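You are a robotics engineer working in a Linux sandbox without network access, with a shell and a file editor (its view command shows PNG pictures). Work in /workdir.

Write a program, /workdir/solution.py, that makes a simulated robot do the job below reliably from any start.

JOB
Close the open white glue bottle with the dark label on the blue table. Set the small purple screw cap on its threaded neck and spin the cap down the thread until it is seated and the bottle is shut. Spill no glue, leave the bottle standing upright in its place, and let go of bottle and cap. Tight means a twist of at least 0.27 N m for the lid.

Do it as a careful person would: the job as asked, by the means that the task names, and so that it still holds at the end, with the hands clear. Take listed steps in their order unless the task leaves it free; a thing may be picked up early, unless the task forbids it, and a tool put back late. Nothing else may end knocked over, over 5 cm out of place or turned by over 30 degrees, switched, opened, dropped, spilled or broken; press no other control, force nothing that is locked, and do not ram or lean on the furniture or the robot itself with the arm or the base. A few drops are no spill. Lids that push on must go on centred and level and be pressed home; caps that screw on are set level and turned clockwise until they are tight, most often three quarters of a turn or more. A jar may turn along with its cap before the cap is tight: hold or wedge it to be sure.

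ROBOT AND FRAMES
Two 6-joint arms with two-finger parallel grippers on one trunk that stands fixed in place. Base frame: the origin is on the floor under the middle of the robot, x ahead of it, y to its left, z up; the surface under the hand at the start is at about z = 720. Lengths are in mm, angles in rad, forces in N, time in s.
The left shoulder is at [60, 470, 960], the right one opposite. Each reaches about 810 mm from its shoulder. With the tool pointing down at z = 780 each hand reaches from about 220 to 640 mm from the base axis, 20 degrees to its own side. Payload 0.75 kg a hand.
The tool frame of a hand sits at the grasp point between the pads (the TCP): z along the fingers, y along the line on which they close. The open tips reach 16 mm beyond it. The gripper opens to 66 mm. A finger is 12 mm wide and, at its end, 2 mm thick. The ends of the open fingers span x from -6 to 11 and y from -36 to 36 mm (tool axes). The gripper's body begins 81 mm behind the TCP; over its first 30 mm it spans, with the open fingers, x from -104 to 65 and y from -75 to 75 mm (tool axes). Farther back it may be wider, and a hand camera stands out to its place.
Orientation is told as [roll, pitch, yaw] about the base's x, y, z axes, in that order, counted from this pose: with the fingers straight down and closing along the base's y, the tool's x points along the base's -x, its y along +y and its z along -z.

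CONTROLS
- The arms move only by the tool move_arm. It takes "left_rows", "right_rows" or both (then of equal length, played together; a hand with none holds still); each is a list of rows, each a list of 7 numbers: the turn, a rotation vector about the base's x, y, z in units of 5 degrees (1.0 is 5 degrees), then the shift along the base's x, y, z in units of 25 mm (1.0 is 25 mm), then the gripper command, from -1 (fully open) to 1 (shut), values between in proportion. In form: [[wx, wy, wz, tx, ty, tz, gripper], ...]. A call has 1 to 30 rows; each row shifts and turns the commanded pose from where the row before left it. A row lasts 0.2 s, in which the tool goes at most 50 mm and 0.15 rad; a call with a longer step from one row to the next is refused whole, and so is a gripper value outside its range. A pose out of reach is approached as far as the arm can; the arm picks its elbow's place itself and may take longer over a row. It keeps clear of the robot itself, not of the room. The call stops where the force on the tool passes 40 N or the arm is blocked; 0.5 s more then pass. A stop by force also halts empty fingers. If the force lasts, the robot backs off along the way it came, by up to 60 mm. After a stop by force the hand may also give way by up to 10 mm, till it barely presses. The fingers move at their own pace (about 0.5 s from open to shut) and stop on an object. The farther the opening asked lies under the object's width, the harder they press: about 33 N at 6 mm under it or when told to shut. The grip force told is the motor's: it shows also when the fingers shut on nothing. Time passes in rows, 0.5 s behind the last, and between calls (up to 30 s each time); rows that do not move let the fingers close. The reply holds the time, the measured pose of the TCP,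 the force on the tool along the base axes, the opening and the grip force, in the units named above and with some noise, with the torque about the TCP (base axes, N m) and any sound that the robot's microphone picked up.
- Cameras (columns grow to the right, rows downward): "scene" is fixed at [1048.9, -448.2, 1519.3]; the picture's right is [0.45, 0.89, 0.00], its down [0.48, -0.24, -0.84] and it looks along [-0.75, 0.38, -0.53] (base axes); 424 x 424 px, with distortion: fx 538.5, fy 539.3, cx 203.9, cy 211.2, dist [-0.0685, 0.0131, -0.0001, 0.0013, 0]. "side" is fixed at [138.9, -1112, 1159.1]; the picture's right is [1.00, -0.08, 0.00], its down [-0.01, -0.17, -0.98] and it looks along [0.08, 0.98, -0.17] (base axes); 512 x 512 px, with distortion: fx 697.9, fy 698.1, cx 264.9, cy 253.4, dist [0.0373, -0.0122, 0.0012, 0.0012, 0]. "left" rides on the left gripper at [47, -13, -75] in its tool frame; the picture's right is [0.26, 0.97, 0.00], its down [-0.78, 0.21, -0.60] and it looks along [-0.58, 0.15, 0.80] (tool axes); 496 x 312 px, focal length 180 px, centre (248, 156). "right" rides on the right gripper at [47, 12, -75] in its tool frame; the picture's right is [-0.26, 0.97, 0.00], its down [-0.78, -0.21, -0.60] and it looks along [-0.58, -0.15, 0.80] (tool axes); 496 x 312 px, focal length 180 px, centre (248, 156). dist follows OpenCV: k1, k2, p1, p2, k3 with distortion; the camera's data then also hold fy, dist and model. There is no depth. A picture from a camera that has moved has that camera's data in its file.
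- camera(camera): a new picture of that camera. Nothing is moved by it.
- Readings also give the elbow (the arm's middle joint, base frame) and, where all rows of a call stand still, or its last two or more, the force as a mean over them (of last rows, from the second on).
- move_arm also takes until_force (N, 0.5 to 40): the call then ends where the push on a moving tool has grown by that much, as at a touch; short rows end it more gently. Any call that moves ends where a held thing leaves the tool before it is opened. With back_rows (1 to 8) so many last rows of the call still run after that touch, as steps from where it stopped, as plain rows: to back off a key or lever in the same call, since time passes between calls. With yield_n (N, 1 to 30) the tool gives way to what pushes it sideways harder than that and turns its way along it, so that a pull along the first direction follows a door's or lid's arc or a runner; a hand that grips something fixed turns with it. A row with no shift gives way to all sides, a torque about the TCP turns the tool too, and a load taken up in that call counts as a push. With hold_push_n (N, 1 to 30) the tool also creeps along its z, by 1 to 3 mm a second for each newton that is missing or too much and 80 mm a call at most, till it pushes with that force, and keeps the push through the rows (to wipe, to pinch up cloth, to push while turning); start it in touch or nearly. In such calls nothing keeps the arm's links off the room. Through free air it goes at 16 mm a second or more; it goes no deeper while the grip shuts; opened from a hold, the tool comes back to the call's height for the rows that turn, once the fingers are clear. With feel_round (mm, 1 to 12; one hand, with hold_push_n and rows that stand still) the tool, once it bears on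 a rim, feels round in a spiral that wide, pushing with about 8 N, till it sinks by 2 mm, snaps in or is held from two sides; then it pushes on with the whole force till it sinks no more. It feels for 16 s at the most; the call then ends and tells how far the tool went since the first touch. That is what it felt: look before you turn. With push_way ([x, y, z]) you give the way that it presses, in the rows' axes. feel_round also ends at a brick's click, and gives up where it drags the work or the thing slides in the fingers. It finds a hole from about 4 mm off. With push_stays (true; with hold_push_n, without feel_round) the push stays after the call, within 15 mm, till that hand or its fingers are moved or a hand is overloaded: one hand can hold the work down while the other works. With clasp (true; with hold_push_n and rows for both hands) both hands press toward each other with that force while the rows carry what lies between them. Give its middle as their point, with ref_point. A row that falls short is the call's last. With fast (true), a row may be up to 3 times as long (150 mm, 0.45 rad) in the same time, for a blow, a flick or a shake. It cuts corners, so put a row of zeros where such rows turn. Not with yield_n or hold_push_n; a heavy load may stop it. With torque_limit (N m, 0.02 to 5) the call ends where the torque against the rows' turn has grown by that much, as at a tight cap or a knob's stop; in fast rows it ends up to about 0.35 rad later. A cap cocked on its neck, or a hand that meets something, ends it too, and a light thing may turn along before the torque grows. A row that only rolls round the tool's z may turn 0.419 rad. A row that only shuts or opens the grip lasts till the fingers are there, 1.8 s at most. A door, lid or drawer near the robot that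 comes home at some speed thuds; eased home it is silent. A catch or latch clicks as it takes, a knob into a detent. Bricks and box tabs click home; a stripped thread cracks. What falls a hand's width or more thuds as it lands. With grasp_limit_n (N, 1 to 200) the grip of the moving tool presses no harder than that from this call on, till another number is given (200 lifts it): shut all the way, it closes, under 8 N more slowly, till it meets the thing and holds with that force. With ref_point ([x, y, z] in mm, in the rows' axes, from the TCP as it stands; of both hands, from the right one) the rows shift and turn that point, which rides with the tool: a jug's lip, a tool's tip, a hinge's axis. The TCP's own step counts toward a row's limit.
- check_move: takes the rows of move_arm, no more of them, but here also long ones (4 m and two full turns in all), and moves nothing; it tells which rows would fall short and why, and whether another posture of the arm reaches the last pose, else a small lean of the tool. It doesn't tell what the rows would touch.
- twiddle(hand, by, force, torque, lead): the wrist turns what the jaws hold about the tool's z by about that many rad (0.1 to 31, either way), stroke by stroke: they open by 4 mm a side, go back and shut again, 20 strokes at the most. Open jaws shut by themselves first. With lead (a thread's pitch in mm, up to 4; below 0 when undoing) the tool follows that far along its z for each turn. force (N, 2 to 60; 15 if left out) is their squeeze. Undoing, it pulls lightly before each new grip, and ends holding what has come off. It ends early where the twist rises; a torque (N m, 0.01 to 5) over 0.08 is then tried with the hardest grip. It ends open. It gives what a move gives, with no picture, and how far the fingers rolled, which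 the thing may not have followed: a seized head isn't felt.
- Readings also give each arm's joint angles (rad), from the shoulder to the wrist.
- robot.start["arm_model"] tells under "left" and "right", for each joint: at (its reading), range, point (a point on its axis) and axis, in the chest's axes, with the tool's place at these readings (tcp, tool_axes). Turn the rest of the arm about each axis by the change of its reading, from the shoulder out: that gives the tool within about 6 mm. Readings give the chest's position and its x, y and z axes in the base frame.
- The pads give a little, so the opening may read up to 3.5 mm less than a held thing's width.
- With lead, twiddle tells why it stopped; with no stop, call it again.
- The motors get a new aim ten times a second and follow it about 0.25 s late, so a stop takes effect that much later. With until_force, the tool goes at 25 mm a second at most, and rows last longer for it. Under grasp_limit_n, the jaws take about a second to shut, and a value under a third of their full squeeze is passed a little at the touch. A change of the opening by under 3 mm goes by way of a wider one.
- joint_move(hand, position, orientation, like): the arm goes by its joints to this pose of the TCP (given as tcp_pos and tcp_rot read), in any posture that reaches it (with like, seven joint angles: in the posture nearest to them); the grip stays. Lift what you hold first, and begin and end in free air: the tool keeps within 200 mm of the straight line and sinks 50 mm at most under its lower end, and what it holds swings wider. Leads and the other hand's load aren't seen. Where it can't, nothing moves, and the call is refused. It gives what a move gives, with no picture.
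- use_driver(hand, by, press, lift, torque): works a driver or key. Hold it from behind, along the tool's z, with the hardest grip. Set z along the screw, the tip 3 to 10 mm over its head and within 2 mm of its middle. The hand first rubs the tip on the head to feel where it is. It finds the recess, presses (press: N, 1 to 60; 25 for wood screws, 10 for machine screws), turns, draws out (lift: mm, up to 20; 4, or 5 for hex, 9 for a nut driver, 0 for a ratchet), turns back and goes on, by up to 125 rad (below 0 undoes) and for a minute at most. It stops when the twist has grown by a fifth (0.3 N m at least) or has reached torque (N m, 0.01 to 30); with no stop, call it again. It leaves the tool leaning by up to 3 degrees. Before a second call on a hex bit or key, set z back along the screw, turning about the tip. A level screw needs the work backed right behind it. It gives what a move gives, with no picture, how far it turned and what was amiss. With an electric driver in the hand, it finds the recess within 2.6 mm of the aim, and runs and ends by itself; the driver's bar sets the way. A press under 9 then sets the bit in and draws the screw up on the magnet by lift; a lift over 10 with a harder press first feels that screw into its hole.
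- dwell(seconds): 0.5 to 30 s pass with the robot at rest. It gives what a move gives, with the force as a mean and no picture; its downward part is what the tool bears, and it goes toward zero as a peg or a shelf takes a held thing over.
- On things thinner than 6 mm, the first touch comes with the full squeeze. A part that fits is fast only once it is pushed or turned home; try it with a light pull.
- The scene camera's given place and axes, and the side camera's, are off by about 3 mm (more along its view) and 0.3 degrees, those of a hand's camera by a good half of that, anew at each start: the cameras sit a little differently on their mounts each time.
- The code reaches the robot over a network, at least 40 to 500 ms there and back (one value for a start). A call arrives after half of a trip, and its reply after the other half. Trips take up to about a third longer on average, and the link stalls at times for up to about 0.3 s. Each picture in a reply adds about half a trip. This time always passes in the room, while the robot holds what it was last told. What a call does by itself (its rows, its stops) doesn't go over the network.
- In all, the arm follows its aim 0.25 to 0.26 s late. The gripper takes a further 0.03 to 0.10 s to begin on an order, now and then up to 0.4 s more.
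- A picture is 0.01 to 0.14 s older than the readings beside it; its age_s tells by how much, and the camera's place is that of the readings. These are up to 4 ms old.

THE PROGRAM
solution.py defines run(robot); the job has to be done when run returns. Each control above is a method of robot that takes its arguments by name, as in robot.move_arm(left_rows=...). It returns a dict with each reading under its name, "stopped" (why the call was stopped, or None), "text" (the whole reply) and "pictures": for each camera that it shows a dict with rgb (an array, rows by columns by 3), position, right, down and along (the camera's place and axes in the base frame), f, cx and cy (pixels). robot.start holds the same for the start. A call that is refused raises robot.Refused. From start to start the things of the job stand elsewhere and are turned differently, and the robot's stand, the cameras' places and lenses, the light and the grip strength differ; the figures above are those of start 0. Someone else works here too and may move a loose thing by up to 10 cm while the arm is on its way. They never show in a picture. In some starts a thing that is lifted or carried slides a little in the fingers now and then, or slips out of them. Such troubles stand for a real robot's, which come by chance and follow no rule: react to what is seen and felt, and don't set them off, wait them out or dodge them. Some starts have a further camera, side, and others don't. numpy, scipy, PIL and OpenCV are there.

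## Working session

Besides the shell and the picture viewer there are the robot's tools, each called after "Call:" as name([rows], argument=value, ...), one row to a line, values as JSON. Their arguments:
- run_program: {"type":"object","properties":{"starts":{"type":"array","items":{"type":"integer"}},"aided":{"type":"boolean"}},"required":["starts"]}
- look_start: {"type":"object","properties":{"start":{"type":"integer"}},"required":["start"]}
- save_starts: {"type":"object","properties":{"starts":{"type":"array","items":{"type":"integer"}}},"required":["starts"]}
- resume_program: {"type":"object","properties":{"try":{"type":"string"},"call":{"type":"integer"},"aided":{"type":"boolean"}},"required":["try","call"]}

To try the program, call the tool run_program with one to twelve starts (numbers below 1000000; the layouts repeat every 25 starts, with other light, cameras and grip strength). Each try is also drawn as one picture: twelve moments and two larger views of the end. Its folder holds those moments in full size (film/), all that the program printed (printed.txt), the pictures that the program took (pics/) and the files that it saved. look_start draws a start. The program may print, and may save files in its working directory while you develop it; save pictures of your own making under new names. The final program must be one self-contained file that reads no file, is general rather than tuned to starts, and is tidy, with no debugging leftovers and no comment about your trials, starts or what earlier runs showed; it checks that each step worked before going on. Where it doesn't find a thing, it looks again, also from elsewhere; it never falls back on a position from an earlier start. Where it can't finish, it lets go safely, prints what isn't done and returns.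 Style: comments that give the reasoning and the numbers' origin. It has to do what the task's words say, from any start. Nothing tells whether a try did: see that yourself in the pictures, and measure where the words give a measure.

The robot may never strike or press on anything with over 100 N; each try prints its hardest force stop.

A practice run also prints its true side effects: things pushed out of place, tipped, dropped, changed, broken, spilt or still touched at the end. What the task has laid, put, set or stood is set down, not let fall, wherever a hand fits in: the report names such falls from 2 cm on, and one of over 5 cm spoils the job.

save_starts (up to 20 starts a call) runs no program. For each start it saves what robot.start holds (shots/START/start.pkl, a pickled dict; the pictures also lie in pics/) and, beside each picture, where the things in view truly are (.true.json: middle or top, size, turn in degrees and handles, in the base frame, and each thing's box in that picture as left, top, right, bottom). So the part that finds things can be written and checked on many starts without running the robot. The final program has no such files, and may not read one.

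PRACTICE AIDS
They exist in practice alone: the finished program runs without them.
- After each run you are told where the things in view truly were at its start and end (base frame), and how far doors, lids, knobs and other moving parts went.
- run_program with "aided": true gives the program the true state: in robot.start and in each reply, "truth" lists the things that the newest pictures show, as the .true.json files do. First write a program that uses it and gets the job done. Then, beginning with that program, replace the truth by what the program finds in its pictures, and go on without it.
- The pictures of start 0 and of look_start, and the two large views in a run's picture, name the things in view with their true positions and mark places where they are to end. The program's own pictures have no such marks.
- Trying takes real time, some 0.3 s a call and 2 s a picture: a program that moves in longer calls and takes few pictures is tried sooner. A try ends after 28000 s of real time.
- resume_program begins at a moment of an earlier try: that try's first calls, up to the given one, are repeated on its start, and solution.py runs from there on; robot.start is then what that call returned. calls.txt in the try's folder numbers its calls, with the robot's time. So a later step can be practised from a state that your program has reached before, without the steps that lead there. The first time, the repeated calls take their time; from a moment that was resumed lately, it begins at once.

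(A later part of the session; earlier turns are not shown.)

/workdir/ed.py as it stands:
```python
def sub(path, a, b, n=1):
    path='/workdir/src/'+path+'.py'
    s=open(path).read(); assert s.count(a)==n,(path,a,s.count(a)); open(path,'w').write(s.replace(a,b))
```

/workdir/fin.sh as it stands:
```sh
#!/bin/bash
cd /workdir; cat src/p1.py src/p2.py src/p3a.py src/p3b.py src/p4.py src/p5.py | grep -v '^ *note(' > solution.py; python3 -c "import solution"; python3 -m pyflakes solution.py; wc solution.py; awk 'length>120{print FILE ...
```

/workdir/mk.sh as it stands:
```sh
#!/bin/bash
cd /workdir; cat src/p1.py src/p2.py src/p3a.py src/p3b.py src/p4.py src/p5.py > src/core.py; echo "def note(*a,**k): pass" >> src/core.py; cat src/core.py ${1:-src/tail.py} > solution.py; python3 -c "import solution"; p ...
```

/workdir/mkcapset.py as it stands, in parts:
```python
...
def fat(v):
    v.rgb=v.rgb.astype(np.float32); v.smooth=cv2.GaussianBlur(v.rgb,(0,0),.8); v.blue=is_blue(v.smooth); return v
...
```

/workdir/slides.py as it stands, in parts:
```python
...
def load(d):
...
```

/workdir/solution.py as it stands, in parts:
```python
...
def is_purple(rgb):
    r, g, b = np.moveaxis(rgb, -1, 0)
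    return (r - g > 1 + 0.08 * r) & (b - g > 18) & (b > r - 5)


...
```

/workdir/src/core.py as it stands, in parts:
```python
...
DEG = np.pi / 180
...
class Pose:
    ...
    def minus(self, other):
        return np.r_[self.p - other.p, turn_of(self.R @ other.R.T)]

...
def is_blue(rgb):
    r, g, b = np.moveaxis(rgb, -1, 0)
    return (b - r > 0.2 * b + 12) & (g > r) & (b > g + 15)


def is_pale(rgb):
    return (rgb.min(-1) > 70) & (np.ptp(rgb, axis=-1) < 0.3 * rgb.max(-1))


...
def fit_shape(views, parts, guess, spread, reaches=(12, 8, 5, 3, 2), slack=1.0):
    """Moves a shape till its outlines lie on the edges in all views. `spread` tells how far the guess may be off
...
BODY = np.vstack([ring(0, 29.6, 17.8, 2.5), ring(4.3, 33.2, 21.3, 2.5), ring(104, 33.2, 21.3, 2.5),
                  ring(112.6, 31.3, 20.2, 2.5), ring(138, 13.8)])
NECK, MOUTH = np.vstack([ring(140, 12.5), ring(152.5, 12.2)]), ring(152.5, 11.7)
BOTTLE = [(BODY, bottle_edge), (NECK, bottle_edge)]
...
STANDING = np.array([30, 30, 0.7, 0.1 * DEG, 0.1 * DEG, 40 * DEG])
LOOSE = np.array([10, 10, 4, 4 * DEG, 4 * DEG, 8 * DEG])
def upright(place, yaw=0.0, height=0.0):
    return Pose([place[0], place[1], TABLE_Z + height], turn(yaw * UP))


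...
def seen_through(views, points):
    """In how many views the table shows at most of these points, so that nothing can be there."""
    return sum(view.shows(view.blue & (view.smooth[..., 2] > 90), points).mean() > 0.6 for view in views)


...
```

View /workdir/pics/a.png

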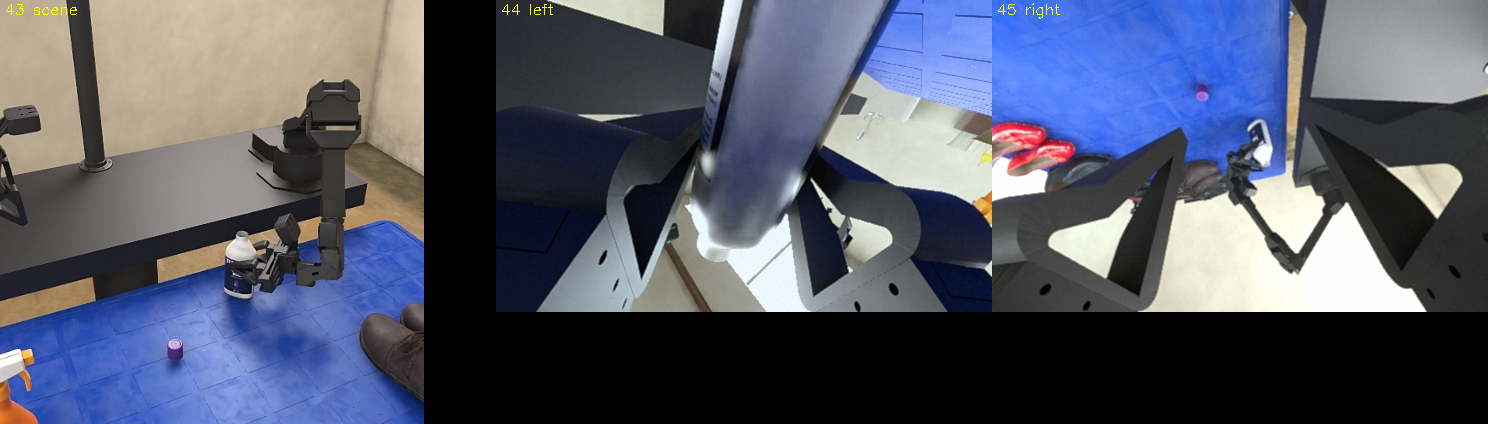

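```bash
cd /workdir; cat > an32.py <<'E'
from mkcapset import *
import core,re
np.set_printoptions(precision=2,suppress=True)
def is_tan(rgb):
    r, g, b = np.moveaxis(rgb, -1, 0)
    return (r > g) & (g > b) & (b < 0.65 * r)
def e_tan(inner, outer, rise):
    return is_pale(inner) * ((0.5 * rise[..., 2] - rise[..., 0]) * is_blue(outer) + (0.5*rise[...,0]-rise[..., 2]) * is_tan(outer))
def e_dark(inner, outer, rise):
    darker = outer.max(-1) < 0.6 * inner.min(-1)
    return is_pale(inner) * np.maximum((0.5 * rise[..., 2] - rise[..., 0]) * (is_blue(outer)+.3*darker).clip(0,1), (0.5*rise[...,0]-rise[..., 2]) * is_tan(outer))
VAR=dict(now=BOTTLE,tan=[(BODY,e_tan),(NECK,e_tan)],dark=[(BODY,e_dark),(NECK,e_tan)])
out=[]
for f in sorted(glob.glob('sets/02[36]*'))[int(sys.argv[1])::2]:
    S=pickle.load(open(f,'rb')); R=[]
    used={int(m[1]) for m in re.finditer(r'^#(\d+) (?:\d+s )?(see|leg|slid|sought).* bottle',open('runs/'+f[5:-4]+'/out.txt').read(),re.M)}
    for V,T,P in S:
        t=T['glue bottle']
        if V[-1].i not in used or t['tilt']>4: continue
        V=[fat(v) for v in V if v.name!='side']; g=upright(t['centre'],t['yaw']*DEG,t['centre'][2]-806); r=[]
        for parts in VAR.values():
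            pose,sh=fit_shape(V,parts,g,LOOSE if t['centre'][2]>809 else np.r_[10,10,STANDING[2:5],5*DEG],(18,12,8,5,3,2))
            r.append([sh.sum()-.5*seen_through(V,pose@[(0,0,100),(0,0,115),(0,0,130)]),sh.max(),*pose.minus(g)/[1,1,1,DEG,DEG,DEG]])
        R.append(r)
    R=np.array(R); R[...,2:]-=np.median(R[...,2:],0); out.append(R)
    print(f[5:-4],len(R),'min score',R[...,0].min(0),'max err',np.abs(R[...,2:]).max((0,2)))
E
(python3 an32.py 0 > o2.txt 2>&1 &); python3 an32.py 1 > o3.txt 2>&1; sleep 15; sort o2.txt o3.txt
```

```text
023_start110 20 min score [0.72 0.87 1.05] max err [2.24 5.09 5.26]
023_start211 31 min score [0.8  0.83 0.9 ] max err [4.25 4.29 4.09]
023_start25 22 min score [0.85 0.85 1.14] max err [1.97 1.97 2.04]
023_start26 17 min score [0.77 0.78 0.88] max err [2.91 6.71 4.4 ]
023_start27 31 min score [0.5  0.52 0.68] max err [ 3.79 14.82 15.36]
023_start28 31 min score [0.84 0.84 1.05] max err [4.07 4.19 4.97]
023_start29 36 min score [0.81 0.8  0.98] max err [6.41 6.35 6.19]
023_start30 22 min score [0.93 0.93 1.24] max err [1.41 1.41 1.4 ]
023_start31 29 min score [0.58 0.59 0.9 ] max err [2.31 2.31 2.37]
023_start32 15 min score [0.82 0.82 0.87] max err [2.35 7.52 2.34]
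023_start33 36 min score [0.68 0.68 0.91] max err [3.35 3.35 2.62]
023_start34 6 min score [0.96 1.19 1.29] max err [1.13 1.19 1.19]
026_start47 15 min score [0.42 0.42 0.68] max err [2.03 2.29 2.4 ]
026_start48 24 min score [0.89 0.89 1.22] max err [4.45 4.45 3.85]
026_start49 15 min score [0.74 0.86 0.97] max err [2.61 2.91 2.91]
026_start50 24 min score [1.02 1.02 1.12] max err [1.97 1.97 1.92]
026_start51 19 min score [0.69 0.69 0.81] max err [3.52 7.53 7.41]
026_start52 38 min score [0.95 0.95 0.99] max err [5.52 5.67 5.76]
026_start53 43 min score [0.77 0.77 0.94] max err [3.65 4.39 4.53]
026_start54 48 min score [0.9  0.9  1.06] max err [5.92 5.91 6.29]
026_start55 24 min score [0.88 0.88 0.98] max err [1.42 1.42 1.43]
026_start56 34 min score [0.95 0.95 1.19] max err [1.62 1.62 1.67]
026_start57 36 min score [0.27 0.66 0.66] max err [5.23 5.02 4.76]
026_start58 51 min score [0.64 0.64 0.66] max err [3.08 3.14 6.61]
```

```bash
cd /workdir; cat > e5.py <<'E'
from ed import sub
sub('p3a','''    """The cap has more red than green, the table less, bottle and robot neither. Glare can whiten the cap's top."""
    glare = (inner.min(-1) > 130) & (inner[..., 0] > inner[..., 1] - 5)
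    return (rise[..., 1] - rise[..., 0]) * (is_purple(inner) & ~is_purple(outer) | glare & is_blue(outer))''','''    """Measured against green, the cap is redder than the table and bluer than all else. Glare can whiten its top."""
    glare = (inner.min(-1) > 130) & (inner[..., 0] > inner[..., 1] - 5)
    fading = np.maximum(rise[..., 1] - rise[..., 0], 0.5 * (rise[..., 1] - rise[..., 2]))
    return fading * (is_purple(inner) & ~is_purple(outer) | glare & is_blue(outer))''')
E
python3 e5.py; ./fin.sh 2>&1 | grep -v pyflakes; cp solution.py final_v6.py; ./mk.sh; cat > near.sh <<'E'
#!/bin/bash
for d in /workdir/runs/$1_*; do echo "== $(basename $d) slid $(grep -c ' slid ' $d/out.txt) above $(grep -c ' above ' $d/out.txt) $(tail -1 $d/out.txt | sed 's/The bottle is shut with a twist of//;s/N m and.*//')"; grep -E "None|felt|refused|Could not|Trace|STOPPED|slid .* tt[0-9][0-9]" $d/out.txt | grep -v "it sank" | cut -c1-${2:-150}; done
E
chmod +x near.sh
```

```text
 1636 10501 82780 solution.py
```

Call:
run_program(starts=[70000,81201,92302,103403,214504,325605,436706,547807,658908,760022,871123,982224], aided=true)

```text
start 70000: the program ran to its end; ended at 224 s after 245 calls; force stops 0; side effects: none; picture: runs/027_start70000/film.png
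truly, at the start (base frame, mm): glue bottle middle [324.0, -25.0, 806.0], turned 37.0 degrees; lid middle [360.0, -120.0, 735.0], turned 180.0 degrees; cleaner spray trigger middle [470.0, -390.0, 900.0], turned to -0.0 degrees (shut 0.0, open 20.0); ankle boot middle [588.0, 260.0, 772.0], turned -179.0 degrees; cleaner spray middle [470.0, -420.0, 832.0], turned -90.0 degrees
truly, at the end (base frame, mm): glue bottle middle [323.0, -26.0, 806.0], turned 37.0 degrees; lid middle [323.0, -26.0, 882.0], turned -129.0 degrees; cleaner spray trigger middle [470.0, -390.0, 900.0], turned to -0.0 degrees (shut 0.0, open 20.0); cleaner spray middle [470.0, -420.0, 832.0], turned -90.0 degrees; ankle boot middle [588.0, 260.0, 772.0], turned -179.0 degrees; ankle boot middle [598.0, 364.0, 772.0], turned 180.0 degrees
truly, parts that move: cleaner spray trigger turns from 0 (shut) to 20 (open) degrees: -0 at the start, -0 to -0 on the way, -0 at the end

start 81201: the program ran to its end; ended at 274 s after 229 calls; force stops 0; side effects: none; picture: runs/027_start81201/film.png
truly, at the start (base frame, mm): glue bottle middle [463.0, 99.0, 806.0], turned 10.0 degrees; lid middle [460.0, -120.0, 735.0], turned -180.0 degrees; cleaner spray trigger middle [570.0, -389.0, 900.0], turned to -0.0 degrees (shut 0.0, open 20.0)
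truly, at the end (base frame, mm): glue bottle middle [464.0, 98.0, 806.0], turned 8.0 degrees; lid middle [464.0, 98.0, 881.0], turned -11.0 degrees; cleaner spray trigger middle [570.0, -389.0, 900.0], turned to -0.0 degrees (shut 0.0, open 20.0); cleaner spray middle [570.0, -420.0, 832.0], turned -90.0 degrees
truly, parts that move: cleaner spray trigger turns from 0 (shut) to 20 (open) degrees: -0 at the start, -0 to -0 on the way, -0 at the end

start 92302: the program ran to its end; ended at 308 s after 320 calls; force stops 0; side effects: none; picture: runs/027_start92302/film.png
truly, at the start (base frame, mm): glue bottle middle [329.0, 148.0, 806.0], turned 6.0 degrees; lid middle [460.0, -70.0, 735.0], turned 180.0 degrees; cleaner spray trigger middle [570.0, -340.0, 900.0], turned to -0.0 degrees (shut 0.0, open 20.0); cleaner spray middle [570.0, -370.0, 832.0], turned -90.0 degrees; ankle boot middle [688.0, 310.0, 772.0], turned -179.0 degrees
truly, at the end (base frame, mm): glue bottle middle [331.0, 150.0, 806.0], turned 1.0 degrees; lid middle [331.0, 150.0, 882.0], turned -4.0 degrees; cleaner spray trigger middle [570.0, -340.0, 900.0], turned to -0.0 degrees (shut 0.0, open 20.0); cleaner spray middle [570.0, -370.0, 832.0], turned -90.0 degrees
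truly, parts that move: cleaner spray trigger turns from 0 (shut) to 20 (open) degrees: -0 at the start, -0 to -0 on the way, -0 at the end

start 103403: the program ran to its end; ended at 326 s after 327 calls; force stops 0; side effects: none; picture: runs/027_start103403/film.png
truly, at the start (base frame, mm): glue bottle middle [395.0, 142.0, 806.0], turned -178.0 degrees; lid middle [410.0, -70.0, 735.0], turned 180.0 degrees; cleaner spray trigger middle [520.0, -340.0, 900.0], turned to -0.0 degrees (shut 0.0, open 20.0); cleaner spray middle [520.0, -370.0, 832.0], turned -90.0 degrees
truly, at the end (base frame, mm): glue bottle middle [395.0, 143.0, 806.0], turned -178.0 degrees; lid middle [395.0, 143.0, 881.0], turned 9.0 degrees; cleaner spray middle [520.0, -370.0, 832.0], turned -90.0 degrees
truly, parts that move: cleaner spray trigger turns from 0 (shut) to 20 (open) degrees: -0 at the start, -0 to -0 on the way, -0 at the end

start 214504: the program ran to its end; ended at 291 s after 332 calls; force stops 0; side effects: none; picture: runs/027_start214504/film.png
truly, at the start (base frame, mm): glue bottle middle [500.0, 130.0, 806.0], turned -145.0 degrees; lid middle [460.0, -70.0, 735.0], turned 180.0 degrees; cleaner spray trigger middle [570.0, -340.0, 900.0], turned to -0.0 degrees (shut 0.0, open 20.0); cleaner spray middle [570.0, -370.0, 832.0], turned -90.0 degrees
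truly, at the end (base frame, mm): glue bottle middle [503.0, 123.0, 806.0], turned -136.0 degrees; lid middle [503.0, 123.0, 882.0], turned 30.0 degrees; cleaner spray trigger middle [570.0, -340.0, 900.0], turned to -0.0 degrees (shut 0.0, open 20.0); cleaner spray middle [570.0, -370.0, 832.0], turned -90.0 degrees
truly, parts that move: cleaner spray trigger turns from 0 (shut) to 20 (open) degrees: -0 at the start, -0 to -0 on the way, -0 at the end

start 325605: the program ran to its end; ended at 247 s after 256 calls; force stops 0; side effects: none; picture: runs/027_start325605/film.png
truly, at the start (base frame, mm): glue bottle middle [313.0, -1.0, 806.0], turned 22.0 degrees; cleaner spray trigger middle [520.0, -390.0, 900.0], turned to -0.0 degrees (shut 0.0, open 20.0); lid middle [410.0, -120.0, 735.0], turned 180.0 degrees
truly, at the end (base frame, mm): glue bottle middle [312.0, -2.0, 806.0], turned 21.0 degrees; lid middle [312.0, -2.0, 881.0], turned -141.0 degrees; cleaner spray trigger middle [520.0, -390.0, 900.0], turned to -0.0 degrees (shut 0.0, open 20.0); cleaner spray middle [520.0, -420.0, 832.0], turned -90.0 degrees
truly, parts that move: cleaner spray trigger turns from 0 (shut) to 20 (open) degrees: -0 at the start, -0 to -0 on the way, -0 at the end

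start 436706: the program ran to its end; ended at 359 s after 372 calls; force stops 0; side effects: none; picture: runs/027_start436706/film.png
truly, at the start (base frame, mm): glue bottle middle [294.0, 99.0, 806.0], turned 121.0 degrees; lid middle [410.0, -70.0, 735.0], turned 180.0 degrees; cleaner spray trigger middle [520.0, -340.0, 900.0], turned to -0.0 degrees (shut 0.0, open 20.0); cleaner spray middle [520.0, -370.0, 832.0], turned -90.0 degrees
truly, at the end (base frame, mm): glue bottle middle [294.0, 97.0, 806.0], turned 122.0 degrees; lid middle [294.0, 97.0, 881.0], turned -38.0 degrees; cleaner spray trigger middle [520.0, -340.0, 900.0], turned to -0.0 degrees (shut 0.0, open 20.0); cleaner spray middle [520.0, -370.0, 832.0], turned -90.0 degrees
truly, parts that move: cleaner spray trigger turns from 0 (shut) to 20 (open) degrees: -0 at the start, -0 to -0 on the way, -0 at the end

start 547807: the program ran to its end; ended at 213 s after 219 calls; force stops 0; side effects: none; picture: runs/027_start547807/film.png
truly, at the start (base frame, mm): glue bottle middle [298.0, 175.0, 806.0], turned 43.0 degrees; lid middle [410.0, -20.0, 735.0], turned 180.0 degrees; cleaner spray trigger middle [520.0, -290.0, 900.0], turned to -0.0 degrees (shut 0.0, open 20.0); ankle boot middle [638.0, 360.0, 772.0], turned -179.0 degrees; ankle boot middle [648.0, 464.0, 772.0], turned 180.0 degrees; cleaner spray middle [520.0, -320.0, 832.0], turned -90.0 degrees; patent loafer middle [651.0, 570.0, 750.0], turned 178.0 degrees
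truly, at the end (base frame, mm): glue bottle middle [295.0, 173.0, 806.0], turned 41.0 degrees; lid middle [295.0, 173.0, 881.0], turned -106.0 degrees; cleaner spray trigger middle [520.0, -290.0, 900.0], turned to -0.0 degrees (shut 0.0, open 20.0); cleaner spray middle [520.0, -320.0, 832.0], turned -90.0 degrees; bar of soap middle [510.0, -445.0, 735.0], turned -90.0 degrees
truly, parts that move: cleaner spray trigger turns from 0 (shut) to 20 (open) degrees: -0 at the start, -0 to -0 on the way, -0 at the end

start 658908: the program ran to its end; ended at 302 s after 318 calls; force stops 0; side effects: none; picture: runs/027_start658908/film.png
truly, at the start (base frame, mm): glue bottle middle [491.0, 107.0, 806.0], turned 51.0 degrees; lid middle [460.0, -70.0, 735.0], turned 180.0 degrees; cleaner spray trigger middle [570.0, -340.0, 900.0], turned to -0.0 degrees (shut 0.0, open 20.0); cleaner spray middle [570.0, -370.0, 832.0], turned -90.0 degrees
truly, at the end (base frame, mm): glue bottle middle [491.0, 108.0, 806.0], turned 52.0 degrees; lid middle [491.0, 108.0, 881.0], turned -138.0 degrees; cleaner spray trigger middle [570.0, -340.0, 900.0], turned to -0.0 degrees (shut 0.0, open 20.0); cleaner spray middle [570.0, -370.0, 832.0], turned -90.0 degrees
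truly, parts that move: cleaner spray trigger turns from 0 (shut) to 20 (open) degrees: -0 at the start, -0 to -0 on the way, -0 at the end

start 760022: the program ran to its end; ended at 188 s after 196 calls; force stops 0; side effects: none; picture: runs/027_start760022/film.png
truly, at the start (base frame, mm): glue bottle middle [338.0, -10.0, 806.0], turned 89.0 degrees; cleaner spray trigger middle [520.0, -289.0, 900.0], turned to -0.0 degrees (shut 0.0, open 20.0); lid middle [410.0, -20.0, 735.0], turned -180.0 degrees; cleaner spray middle [520.0, -320.0, 832.0], turned -90.0 degrees
truly, at the end (base frame, mm): glue bottle middle [342.0, -10.0, 806.0], turned 87.0 degrees; cleaner spray trigger middle [520.0, -289.0, 900.0], turned to -0.0 degrees (shut 0.0, open 20.0); lid middle [342.0, -10.0, 882.0], turned -67.0 degrees; cleaner spray middle [520.0, -320.0, 832.0], turned -90.0 degrees; bar of soap middle [510.0, -445.0, 735.0], turned -90.0 degrees
truly, parts that move: cleaner spray trigger turns from 0 (shut) to 20 (open) degrees: -0 at the start, -0 to -0 on the way, -0 at the end

start 871123: the program ran to its end; ended at 226 s after 247 calls; force stops 0; side effects: none; picture: runs/027_start871123/film.png
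truly, at the start (base frame, mm): glue bottle middle [314.0, -17.0, 806.0], turned 146.0 degrees; cleaner spray trigger middle [520.0, -340.0, 900.0], turned to -0.0 degrees (shut 0.0, open 20.0); lid middle [410.0, -70.0, 735.0], turned 180.0 degrees; cleaner spray middle [520.0, -370.0, 832.0], turned -90.0 degrees
truly, at the end (base frame, mm): glue bottle middle [314.0, -18.0, 806.0], turned 145.0 degrees; lid middle [314.0, -18.0, 881.0], turned -39.0 degrees; cleaner spray trigger middle [520.0, -340.0, 900.0], turned to -0.0 degrees (shut 0.0, open 20.0); cleaner spray middle [520.0, -370.0, 832.0], turned -90.0 degrees
truly, parts that move: cleaner spray trigger turns from 0 (shut) to 20 (open) degrees: -0 at the start, -0 to -0 on the way, -0 at the end

start 982224: the program ran to its end; ended at 203 s after 235 calls; force stops 0; side effects: none; picture: runs/027_start982224/film.png
truly, at the start (base frame, mm): glue bottle middle [300.0, 80.0, 806.0], turned 34.0 degrees; lid middle [460.0, -70.0, 735.0], turned -180.0 degrees; cleaner spray trigger middle [570.0, -339.0, 900.0], turned to -0.0 degrees (shut 0.0, open 20.0); cleaner spray middle [570.0, -370.0, 832.0], turned -90.0 degrees
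truly, at the end (base frame, mm): glue bottle middle [299.0, 81.0, 806.0], turned 32.0 degrees; lid middle [299.0, 81.0, 882.0], turned -145.0 degrees; cleaner spray trigger middle [570.0, -339.0, 900.0], turned to -0.0 degrees (shut 0.0, open 20.0); cleaner spray middle [570.0, -370.0, 832.0], turned -90.0 degrees
truly, parts that move: cleaner spray trigger turns from 0 (shut) to 20 (open) degrees: -0 at the start, -0 to -0 on the way, -0 at the end
```

```bash
cd /workdir; cp final_v6.py solution.py; ./near.sh 027; for d in runs/027_*; do echo -n "$(ls $d/pics | grep -c side.png) "; done
```

```text
== 027_start103403 slid 0 above 3  0.56 
#187 felt [-1.7 -2.2] -9.18 | [280.5 -23.  889.1] z [-0.4  0.5] F 4 6 2 Tz 0.05 w 27.9 32.2 <279 -18 885 y-165 t1> <279 -17 807 y84 t1>
== 027_start214504 slid 1 above 2  0.53 
#183 felt [-0.6 -1.8] -10.22 | [323.  -38.9 888. ] z [0.4 0.9] F 4 7 6 Tz -0.01 w 28.2 28.6 <327 -40 885 y-168 t1> <326 -39 807 y120 t1>
== 027_start325605 slid 0 above 2  0.46 
== 027_start436706 slid 3 above 3  0.54 
== 027_start547807 slid 0 above 1  0.49 
== 027_start658908 slid 0 above 2  0.61 
== 027_start70000 slid 0 above 1  0.54 
== 027_start760022 slid 0 above 1  0.45 
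== 027_start81201 slid 0 above 7  0.61 
== 027_start871123 slid 0 above 2  0.57 
== 027_start92302 slid 0 above 1  0.47 
== 027_start982224 slid 1 above 2  0.51 
44 46 30 51 25 43 30 21 25 30 43 29 
```

```bash
cd /workdir; cat an19.py; python3 an19.py 026 | cut -c1-200; python3 an19.py 027 | cut -c1-200
```

```text
import pickle,glob,sys,numpy as np
for d in sorted(sum([glob.glob(f'runs/{g}*') for g in sys.argv[1:]],[])):
    try: L=pickle.load(open(d+'/log.pkl','rb')); L[0][2]
    except Exception: continue
    T={}; ang=None; tot=0; o=[]; F=0; idle=[]
    for n,k,r in L:
        T.update({t['name']:t for t in r.get('truth',[])})
        if 't' not in r or 'lid' not in T or 'glue bottle' not in T: continue
        l,b=T['lid'],T['glue bottle']
        if r.get('heard'): o.append(r['heard'])
        if l['centre'][2]-b['centre'][2]>80 or l['centre'][2]<870: ang=None; continue
        a=l['yaw']-b['yaw']
        if ang is not None: tot-=(a-ang+180)%360-180
        ang=a
        if r['right_finger_force']>10 and r['left_finger_force']>10 and n!='camera':
            F=r['right_finger_force']
            if tot>235: o.append(('%d:'%tot if n!='dwell' else '')+'%d'%(100*r['right_torque'][2]))
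            elif tot>10: idle.append(r['right_torque'][2])
    if o: print(d[5:],'F%.0f idle %.0f'%(F,100*np.median(idle or [0])),'end',tot,'|',' '.join(o)[:230])
026_start47 F26 idle 1 end 268.0 | 239:0 246:13 253:34 33 33 259:45 36 31 262:53 49 47 268:53 55 51 268:20
026_start48 F22 idle 5 end 270.0 | 240:10 248:21 255:35 31 35 259:49 42 39 263:53 50 51 270:54 54 49 270:46 48 47 270:33 32 32 270:46 48 47 270:15
026_start49 F32 idle 6 end 270.0 | 240:5 248:20 255:34 35 37 263:45 45 41 270:53 49 46 271:66 64 57 271:19
026_start50 F31 idle 5 end 267.0 | 240:10 247:25 253:35 39 35 257:42 42 42 261:51 48 49 267:57 56 53 267:18
026_start51 F32 idle 5 end 269.0 | 240:8 248:18 255:35 36 34 262:53 51 50 269:56 57 52 269:23
026_start52 F30 idle 6 end 271.0 | 240:7 248:20 256:40 35 35 263:48 45 45 270:56 54 56 270:16
026_start53 F32 idle 9 end 270.0 | 241:12 248:28 26 28 255:47 51 44 263:57 52 49 270:59 57 59 270:20
026_start54 F32 idle 11 end 270.0 | 240:3 248:21 255:43 43 44 262:52 49 50 270:65 60 64 270:18
026_start55 F24 idle 10 end 270.0 | 241:7 248:17 256:30 38 37 261:46 43 41 267:55 51 52 269:30 24 23 269:41 44 47 268:40 42 43 269:30 35 33 270:56 55 51 270:17
026_start56 F30 idle 4 end 273.0 | 242:3 250:17 257:36 34 25 263:47 44 41 268:55 56 48 273:63 61 60 273:17
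026_start57 F27 idle 7 end 269.0 | 240:9 247:23 254:33 35 34 260:50 44 40 263:57 46 51 269:59 56 56 270:59 56 61 269:45 44 41 269:51 48 46 269:11
026_start58 F22 idle 4 end 262.0 | 240:6 248:22 255:39 42 37 262:56 59 53 262:18
027_start103403 F30 idle 5 end 284.0 | 240:2 248:5 256:4 263:19 271:40 38 35 278:59 51 52 284:63 62 59 284:17
027_start214504 F28 idle 5 end 266.0 | 241:5 248:26 22 20 254:40 33 30 261:53 47 48 266:61 56 56 266:21
027_start325605 F24 idle 7 end 270.0 | 241:7 249:21 256:33 38 35 262:50 47 48 268:55 53 50 271:55 52 49 271:40 35 42 270:27 25 24 270:37 36 32 270:12
027_start436706 F32 idle 9 end 270.0 | 240:10 247:25 255:37 38 34 262:51 50 41 267:63 56 53 270:69 61 63 270:19
027_start547807 F30 idle 5 end 270.0 | 240:2 247:19 255:37 32 31 260:45 40 39 264:53 51 46 270:56 53 56 270:56 59 53 269:44 39 41 270:45 39 43 269:12
027_start658908 F33 idle 2 end 269.0 | 241:9 248:21 255:33 35 31 262:44 40 38 269:47 48 46 270:69 64 64 270:18
027_start70000 F32 idle 7 end 268.0 | 240:9 247:27 24 25 254:38 44 40 262:49 45 46 268:61 59 56 267:20
027_start760022 F23 idle 3 end 265.0 | 242:8 248:21 256:35 35 31 263:49 45 42 265:51 44 45 265:35 39 35 265:41 14 10 265:16 265:39 36 33 265:12
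027_start81201 F31 idle 6 end 270.0 | 240:3 248:24 255:36 40 41 262:51 44 44 269:54 55 54 270:71 69 68 270:17
027_start871123 F27 idle 5 end 270.0 | 240:4 248:16 255:34 28 30 260:53 49 49 267:56 55 51 271:65 59 62 270:13
027_start92302 F22 idle 6 end 264.0 | 240:6 248:21 255:41 41 42 262:56 56 48 264:38 46 46 264:36 39 34 264:22 264:26 21 24 264:12
027_start982224 F32 idle 2 end 269.0 | 241:1 249:22 257:35 31 33 264:54 47 41 269:60 49 50 269:3
```

```bash
cd /workdir; printf 'drag drag dragtop\ndrag drag dragtop\n' > faults.txt; ./mk.sh src/tail_fault.py
```

```text
(no output)
```

Call:
run_program(starts=[14,19], aided=true)

```text
start 14: the program ran to its end; ended at 345 s after 465 calls; force stops 0; side effects: none; picture: runs/028_start14/film.png
truly, at the start (base frame, mm): glue bottle middle [458.0, 179.0, 806.0], turned 39.0 degrees; lid middle [410.0, -70.0, 735.0], turned 180.0 degrees; cleaner spray trigger middle [520.0, -340.0, 900.0], turned to -0.0 degrees (shut 0.0, open 20.0); cleaner spray middle [520.0, -370.0, 832.0], turned -90.0 degrees; ankle boot middle [638.0, 310.0, 772.0], turned -179.0 degrees
truly, at the end (base frame, mm): glue bottle middle [458.0, 178.0, 806.0], turned 40.0 degrees; lid middle [458.0, 178.0, 882.0], turned 79.0 degrees; cleaner spray trigger middle [520.0, -340.0, 900.0], turned to -0.0 degrees (shut 0.0, open 20.0); cleaner spray middle [520.0, -370.0, 832.0], turned -90.0 degrees
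truly, parts that move: cleaner spray trigger turns from 0 (shut) to 20 (open) degrees: -0 at the start, -0 to -0 on the way, -0 at the end

start 19: the program ran to its end; ended at 381 s after 304 calls; force stops 0; side effects: none; picture: runs/028_start19/film.png
truly, at the start (base frame, mm): glue bottle middle [467.0, 175.0, 806.0], turned 45.0 degrees; lid middle [410.0, -70.0, 735.0], turned 180.0 degrees; cleaner spray trigger middle [520.0, -340.0, 900.0], turned to -0.0 degrees (shut 0.0, open 20.0); cleaner spray middle [520.0, -370.0, 832.0], turned -90.0 degrees
truly, at the end (base frame, mm): glue bottle middle [468.0, 173.0, 806.0], turned 44.0 degrees; lid middle [468.0, 173.0, 882.0], turned 67.0 degrees; cleaner spray trigger middle [520.0, -340.0, 900.0], turned to -0.0 degrees (shut 0.0, open 20.0); cleaner spray middle [520.0, -370.0, 832.0], turned -90.0 degrees
truly, parts that move: cleaner spray trigger turns from 0 (shut) to 20 (open) degrees: -0 at the start, -0 to -0 on the way, -0 at the end
```

```bash
cd /workdir; printf 'droplow movebottle\ndropenter nudgebottle\nslipbottle movecap\ndrophigh\ndropneck\nmovebottle movecap droplow\n' > faults.txt
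```

```text
(no output)
```

Call:
run_program(starts=[59,60,62,63,66,67], aided=true)

```text
start 59: the program ran to its end; ended at 170 s after 155 calls; force stops 0; side effects: none; picture: runs/029_start59/film.png
truly, at the start (base frame, mm): glue bottle middle [363.0, -65.0, 806.0], turned -88.0 degrees; cleaner spray trigger middle [570.0, -340.0, 900.0], turned to -0.0 degrees (shut 0.0, open 20.0); lid middle [460.0, -70.0, 735.0], turned 180.0 degrees; cleaner spray middle [570.0, -370.0, 832.0], turned -90.0 degrees
truly, at the end (base frame, mm): glue bottle middle [367.0, -66.0, 806.0], turned -90.0 degrees; lid middle [367.0, -66.0, 881.0], turned -86.0 degrees; cleaner spray trigger middle [570.0, -340.0, 900.0], turned to -0.0 degrees (shut 0.0, open 20.0); cleaner spray middle [570.0, -370.0, 832.0], turned -90.0 degrees
truly, parts that move: cleaner spray trigger turns from 0 (shut) to 20 (open) degrees: -0 at the start, -0 to -0 on the way, -0 at the end

start 60: the program ran to its end; ended at 332 s after 342 calls; force stops 0; side effects: none; picture: runs/029_start60/film.png
truly, at the start (base frame, mm): glue bottle middle [568.0, 71.0, 806.0], turned -41.0 degrees; lid middle [460.0, -70.0, 735.0], turned 180.0 degrees; cleaner spray trigger middle [570.0, -340.0, 900.0], turned to -0.0 degrees (shut 0.0, open 20.0); cleaner spray middle [570.0, -370.0, 832.0], turned -90.0 degrees
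truly, at the end (base frame, mm): glue bottle middle [569.0, 69.0, 806.0], turned -37.0 degrees; cleaner spray trigger middle [570.0, -340.0, 900.0], turned to -0.0 degrees (shut 0.0, open 20.0); lid middle [569.0, 69.0, 881.0], turned -56.0 degrees; cleaner spray middle [570.0, -370.0, 832.0], turned -90.0 degrees
truly, parts that move: cleaner spray trigger turns from 0 (shut) to 20 (open) degrees: -0 at the start, -0 to -0 on the way, -0 at the end

start 62: the program ran to its end; ended at 380 s after 317 calls; force stops 0; side effects: none; picture: runs/029_start62/film.png
truly, at the start (base frame, mm): glue bottle middle [322.0, -21.0, 806.0], turned -177.0 degrees; cleaner spray trigger middle [570.0, -340.0, 900.0], turned to -0.0 degrees (shut 0.0, open 20.0); lid middle [460.0, -70.0, 735.0], turned 180.0 degrees; cleaner spray middle [570.0, -370.0, 832.0], turned -90.0 degrees
truly, at the end (base frame, mm): glue bottle middle [325.0, -19.0, 806.0], turned -178.0 degrees; lid middle [325.0, -19.0, 881.0], turned -9.0 degrees; cleaner spray trigger middle [570.0, -340.0, 900.0], turned to -0.0 degrees (shut 0.0, open 20.0); cleaner spray middle [570.0, -370.0, 832.0], turned -90.0 degrees
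truly, parts that move: cleaner spray trigger turns from 0 (shut) to 20 (open) degrees: -0 at the start, -0 to -0 on the way, -0 at the end

start 63: the program ran to its end; ended at 560 s after 540 calls; force stops 0; side effects: none; picture: runs/029_start63/film.png
truly, at the start (base frame, mm): glue bottle middle [318.0, 165.0, 806.0], turned 148.0 degrees; lid middle [410.0, -70.0, 735.0], turned 180.0 degrees; cleaner spray trigger middle [520.0, -340.0, 900.0], turned to -0.0 degrees (shut 0.0, open 20.0); ankle boot middle [638.0, 310.0, 772.0], turned -179.0 degrees
truly, at the end (base frame, mm): glue bottle middle [319.0, 164.0, 806.0], turned 148.0 degrees; lid middle [319.0, 164.0, 882.0], turned -104.0 degrees; cleaner spray trigger middle [520.0, -340.0, 900.0], turned to -0.0 degrees (shut 0.0, open 20.0); cleaner spray middle [520.0, -370.0, 832.0], turned -90.0 degrees
truly, parts that move: cleaner spray trigger turns from 0 (shut) to 20 (open) degrees: -0 at the start, -0 to -0 on the way, -0 at the end

start 66: the program ran to its end; ended at 342 s after 451 calls; force stops 0; side effects: none; picture: runs/029_start66/film.png
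truly, at the start (base frame, mm): glue bottle middle [302.0, 111.0, 806.0], turned 141.0 degrees; lid middle [360.0, -120.0, 735.0], turned 180.0 degrees; cleaner spray trigger middle [470.0, -390.0, 900.0], turned to -0.0 degrees (shut 0.0, open 20.0); cleaner spray middle [470.0, -420.0, 832.0], turned -90.0 degrees; ankle boot middle [588.0, 260.0, 772.0], turned -179.0 degrees
truly, at the end (base frame, mm): glue bottle middle [302.0, 110.0, 806.0], turned 142.0 degrees; cleaner spray trigger middle [470.0, -390.0, 900.0], turned to -0.0 degrees (shut 0.0, open 20.0); cleaner spray middle [470.0, -420.0, 832.0], turned -90.0 degrees; ankle boot middle [588.0, 260.0, 772.0], turned -179.0 degrees; ankle boot middle [598.0, 364.0, 772.0], turned 180.0 degrees
truly, parts that move: cleaner spray trigger turns from 0 (shut) to 20 (open) degrees: -0 at the start, -0 to -0 on the way, -0 at the end; red sandal toe strap end turns from 0 (shut) to 70 (open) degrees: 35 at the start, 35 to 35 on the way, 35 at the end

start 67: the program ran to its end; ended at 378 s after 390 calls; force stops 0; side effects: none; picture: runs/029_start67/film.png
truly, at the start (base frame, mm): glue bottle middle [448.0, 200.0, 806.0], turned -118.0 degrees; lid middle [460.0, -20.0, 735.0], turned -180.0 degrees; cleaner spray middle [570.0, -320.0, 832.0], turned -90.0 degrees; ankle boot middle [688.0, 360.0, 772.0], turned -179.0 degrees
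truly, at the end (base frame, mm): glue bottle middle [450.0, 199.0, 806.0], turned -117.0 degrees; lid middle [450.0, 199.0, 881.0], turned -133.0 degrees; cleaner spray trigger middle [570.0, -289.0, 900.0], turned to -0.0 degrees (shut 0.0, open 20.0); cleaner spray middle [570.0, -320.0, 832.0], turned -90.0 degrees
truly, parts that move: cleaner spray trigger turns from 0 (shut) to 20 (open) degrees: -0 at the start, -0 to -0 on the way, -0 at the end
```

```bash
cd /workdir; cp final_v6.py solution.py; ./near.sh 028 120; ./near.sh 029 120; head -qn1 runs/029*/out.txt
```

```text
== 028_start14 slid 8 above 7  0.50 
== 028_start19 slid 5 above 1  0.53 
#79 slid bottle [479.8  89.9 810. ] y2 t16.4 ERR [ 1.8  4.9 -0. ] y-10 tt15 | [491.1  88.4 817.6] z [55.5 11.7] F -10 16
== 029_start59 slid 0 above 2  0.51 
== 029_start60 slid 1 above 4  0.50 
#155 232s see cap None true [460.0, -70.0, 735.0]
== 029_start62 slid 1 above 2  0.58 
#64 leg None bottle None true [323.0, -21.0, 806.0] | [323.2 -17.1 960.4] z [0.2 0.9] F 11 18 1 Tz 0.0 w 0.0 26.2 <460 -
#164 293s see cap None true [460.0, -70.0, 735.0]
== 029_start63 slid 0 above 5  0.44 
#271 cap gripped [0.7 1.6 5. ] cap None true [375.0, -103.0, 735.0] | [ 377.5 -103.2  737.4] z [ 1.9 42.6] F -4 -4 5 Tz 
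== 029_start66 slid 3 above 7 Not done: the cap is not on the bottle; the cap is not tight.
#129 slid bottle [237.9 -11.  808. ] y-116 t10.9 ERR [-0.1 -3.  -1. ] y-2 tt11 | [235.2 -21.3 814.4] z [-23.2 -51.7] F -
Could not go on: the cap is nowhere to be seen.
Could not go on: the cap is nowhere to be seen.
== 029_start67 slid 0 above 2  0.48 
#29 62s see bottle None true [448.0, 200.0, 806.0]
#230 felt [4.9 2.7] -9.01 | [321.4 -48.3 890.4] z [ 8.1 13.8] F 3 5 3 Tz 0.05 w 28.3 20.9 <325 -48 885 y-170 t1> <324 -4
FAULTS ['dropenter', 'nudgebottle']
FAULTS ['movebottle', 'movecap', 'droplow']
FAULTS ['slipbottle', 'movecap']
FAULTS ['drophigh']
FAULTS ['dropneck']
FAULTS ['droplow', 'movebottle']
```

```bash
cd /workdir; grep -A8 "FAULT dropneck" runs/029_start66/out.txt | cut -c1-170; grep "EVENT lid" runs/029_start66/out.txt | head -5; grep " above " runs/029_start66/out.txt runs/028_start14/out.txt runs/027_start81201/out.txt | cut -d: -f2 | cut -c1-60 | head -21; ls runs/029_start66/film
```

```text
   FAULT dropneck
#186 above [-2.2  8.7] | [228.6 -28.2 947.9] z [0.3 0.1] F -3 -10 -1 Tz -0.04 w 0.0 26.0 <185 19 843 y-101 t127> <231 -37 807 y66 t0>
#186 above [-2.2  8.7] | [228.6 -28.2 947.9] z [0.3 0.1] F -3 -10 -1 Tz -0.04 w 0.0 26.0 <185 19 843 y-101 t127> <231 -37 807 y66 t0>
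#186 above [-2.2  8.7] | [228.6 -28.2 947.9] z [0.3 0.1] F -3 -10 -1 Tz -0.04 w 0.0 26.0 <185 19 843 y-101 t127> <231 -37 807 y66 t0>
#186 above [-2.2  8.7] | [228.6 -28.2 947.9] z [0.3 0.1] F -3 -10 -1 Tz -0.04 w 0.0 26.0 <185 19 843 y-101 t127> <231 -37 807 y66 t0>
#186 above [-2.2  8.7] | [228.6 -28.2 947.9] z [0.3 0.1] F -3 -10 -1 Tz -0.04 w 0.0 26.0 <185 19 843 y-101 t127> <231 -37 807 y66 t0>
#186 above [-2.2  8.7] | [228.6 -28.2 947.9] z [0.3 0.1] F -3 -10 -1 Tz -0.04 w 0.0 26.0 <185 19 843 y-101 t127> <231 -37 807 y66 t0>
#186 above [-2.2  8.7] | [228.6 -28.2 947.9] z [0.3 0.1] F -3 -10 -1 Tz -0.04 w 0.0 26.0 <185 19 843 y-101 t127> <231 -37 807 y66 t0>
#186 enter [-2.2  8.7] 46.07 | [228.6 -28.2 947.9] z [0.3 0.1] F -3 -10 -1 Tz -0.04 w 0.0 26.0 <185 19 843 y-101 t127> <231 -37 807 y66 t0>
   #197 EVENT lid [185.  19. 843.] -> [  65. -124.  577.] y 39.0 t 20 at t= 151.1
#186 above [-2.2  8.7] | [228.6 -28.2 947.9] z [0.3 0.1] F -
#186 above [-2.2  8.7] | [228.6 -28.2 947.9] z [0.3 0.1] F -
#186 above [-2.2  8.7] | [228.6 -28.2 947.9] z [0.3 0.1] F -
#186 above [-2.2  8.7] | [228.6 -28.2 947.9] z [0.3 0.1] F -
#186 above [-2.2  8.7] | [228.6 -28.2 947.9] z [0.3 0.1] F -
#186 above [-2.2  8.7] | [228.6 -28.2 947.9] z [0.3 0.1] F -
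#186 above [-2.2  8.7] | [228.6 -28.2 947.9] z [0.3 0.1] F -
#284 above [ 0.7 -1. ] | [286.8 -23.8 916.9] z [0.2 0.3] F 3
#287 above [-0.9  0.7] | [285.2 -22.1 918.5] z [-0.2  0.3] F
#290 above [0.7 0.7] | [286.8 -22.1 917.9] z [-0.   0.4] F -
#293 above [ 0.2 -1.1] | [286.3 -23.9 918.7] z [0.  0.5] F 2
#296 above [-1.  -0.1] | [285.1 -22.9 917.2] z [0.1 0.3] F 1
#299 above [0.3 1.1] | [286.3 -21.7 918.8] z [0.1 0.6] F 1 4
#302 above [ 0.6 -0.5] | [286.7 -23.3 918.1] z [0.1 0.4] F 0
#121 above [-0.1  0.8] | [320.5 -44.2 919.3] z [-0.1  0.3] F
#124 above [ 0.2 -0.8] | [320.7 -45.8 919.8] z [-0.   0.4] F
#127 above [-0.1  1.1] | [320.4 -43.9 918.8] z [-0.1  0.3] F
#130 above [-1.3  0.1] | [319.2 -45.  920.5] z [-0.1  0.6] F
#133 above [1.2 1.8] | [321.7 -43.2 921.5] z [0.1 0.4] F 10 
#136 above [ 0.  -1.9] | [320.6 -46.9 919.2] z [-0.2  0.1] F
#139 above [1. 0.] | [321.5 -45.  919.1] z [0.1 0.4] F -6 -1
00_0s.png
01_50s.png
02_83s.png
03_121s.png
04_202s.png
05_219s.png
06_238s.png
07_255s.png
08_279s.png
09_300s.png
10_319s.png
11_342s.png
```

View /workdir/runs/029_start66/film.png

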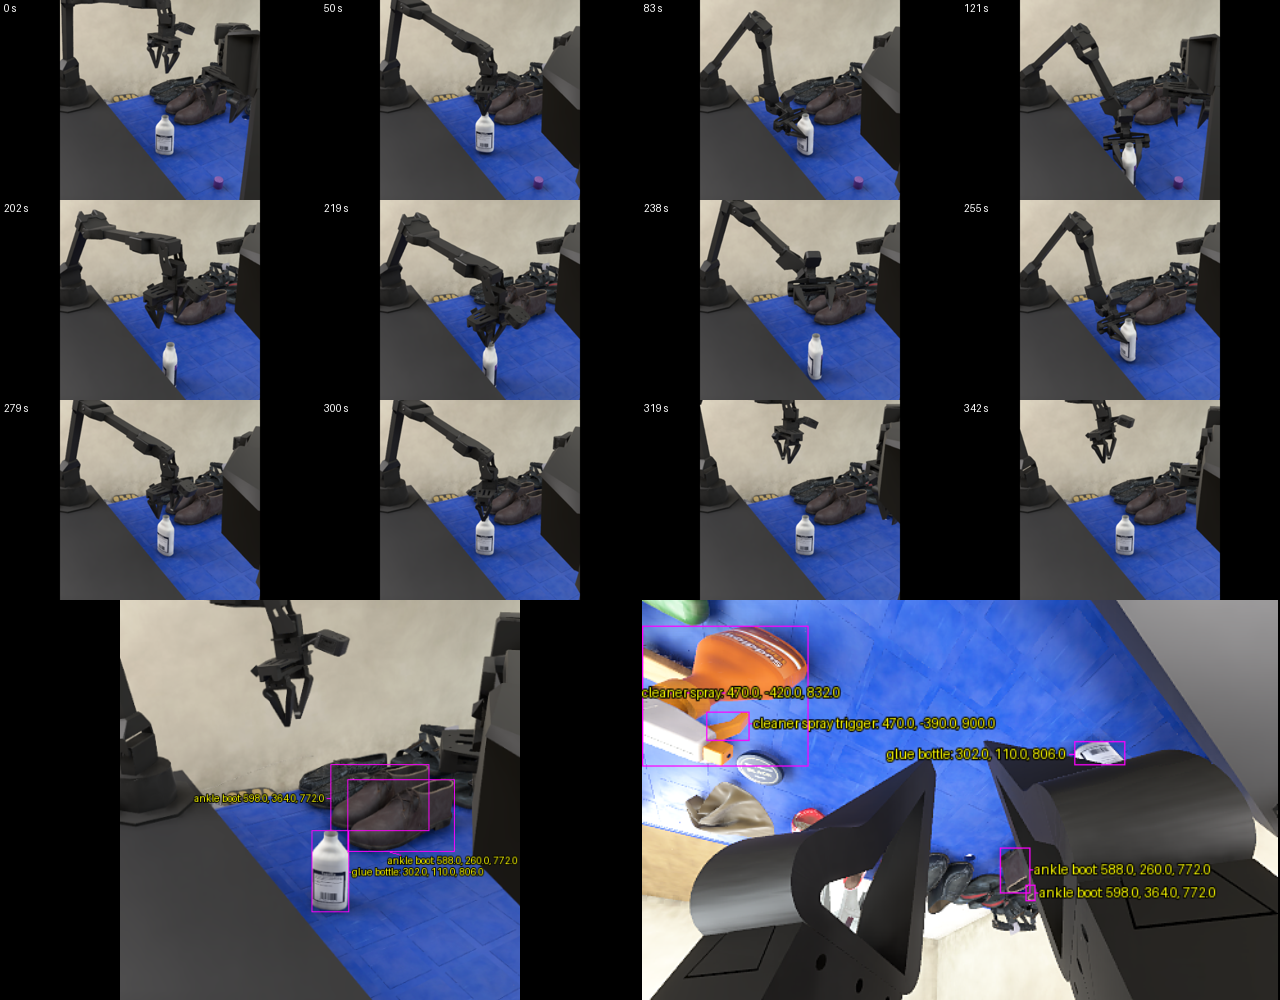

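```bash
cd /workdir; ./fin.sh 2>&1 | grep -v pyflakes; cmp solution.py final_v6.py && echo same; grep -nE "note\(|truth|open\(|pickle|sys\.|print\(" solution.py | cut -c1-140; grep -niE '(#|""").*\b(trial|trials|starts|run|runs|earlier|debug|todo|practice)\b' solution.py | cut -c1-150
```

```text
 1636 10501 82780 solution.py
same
1630:            print(f"Could not go on: {why}.")
1634:        print(f"The bottle is shut with a twist of {job.cap_twists().max():.2f} N m and stands in its place.")
1636:        print("Not done: " + "; ".join(text for text, done in checks.items() if not done) + ".")
492:        """Runs rows, with a still one behind them since the arm trails. Tells what stopped them, if anything."""
1554:        """The twists on the cap itself. The wrist's own friction shows in the first 2 rad, where the cap runs free."""
```

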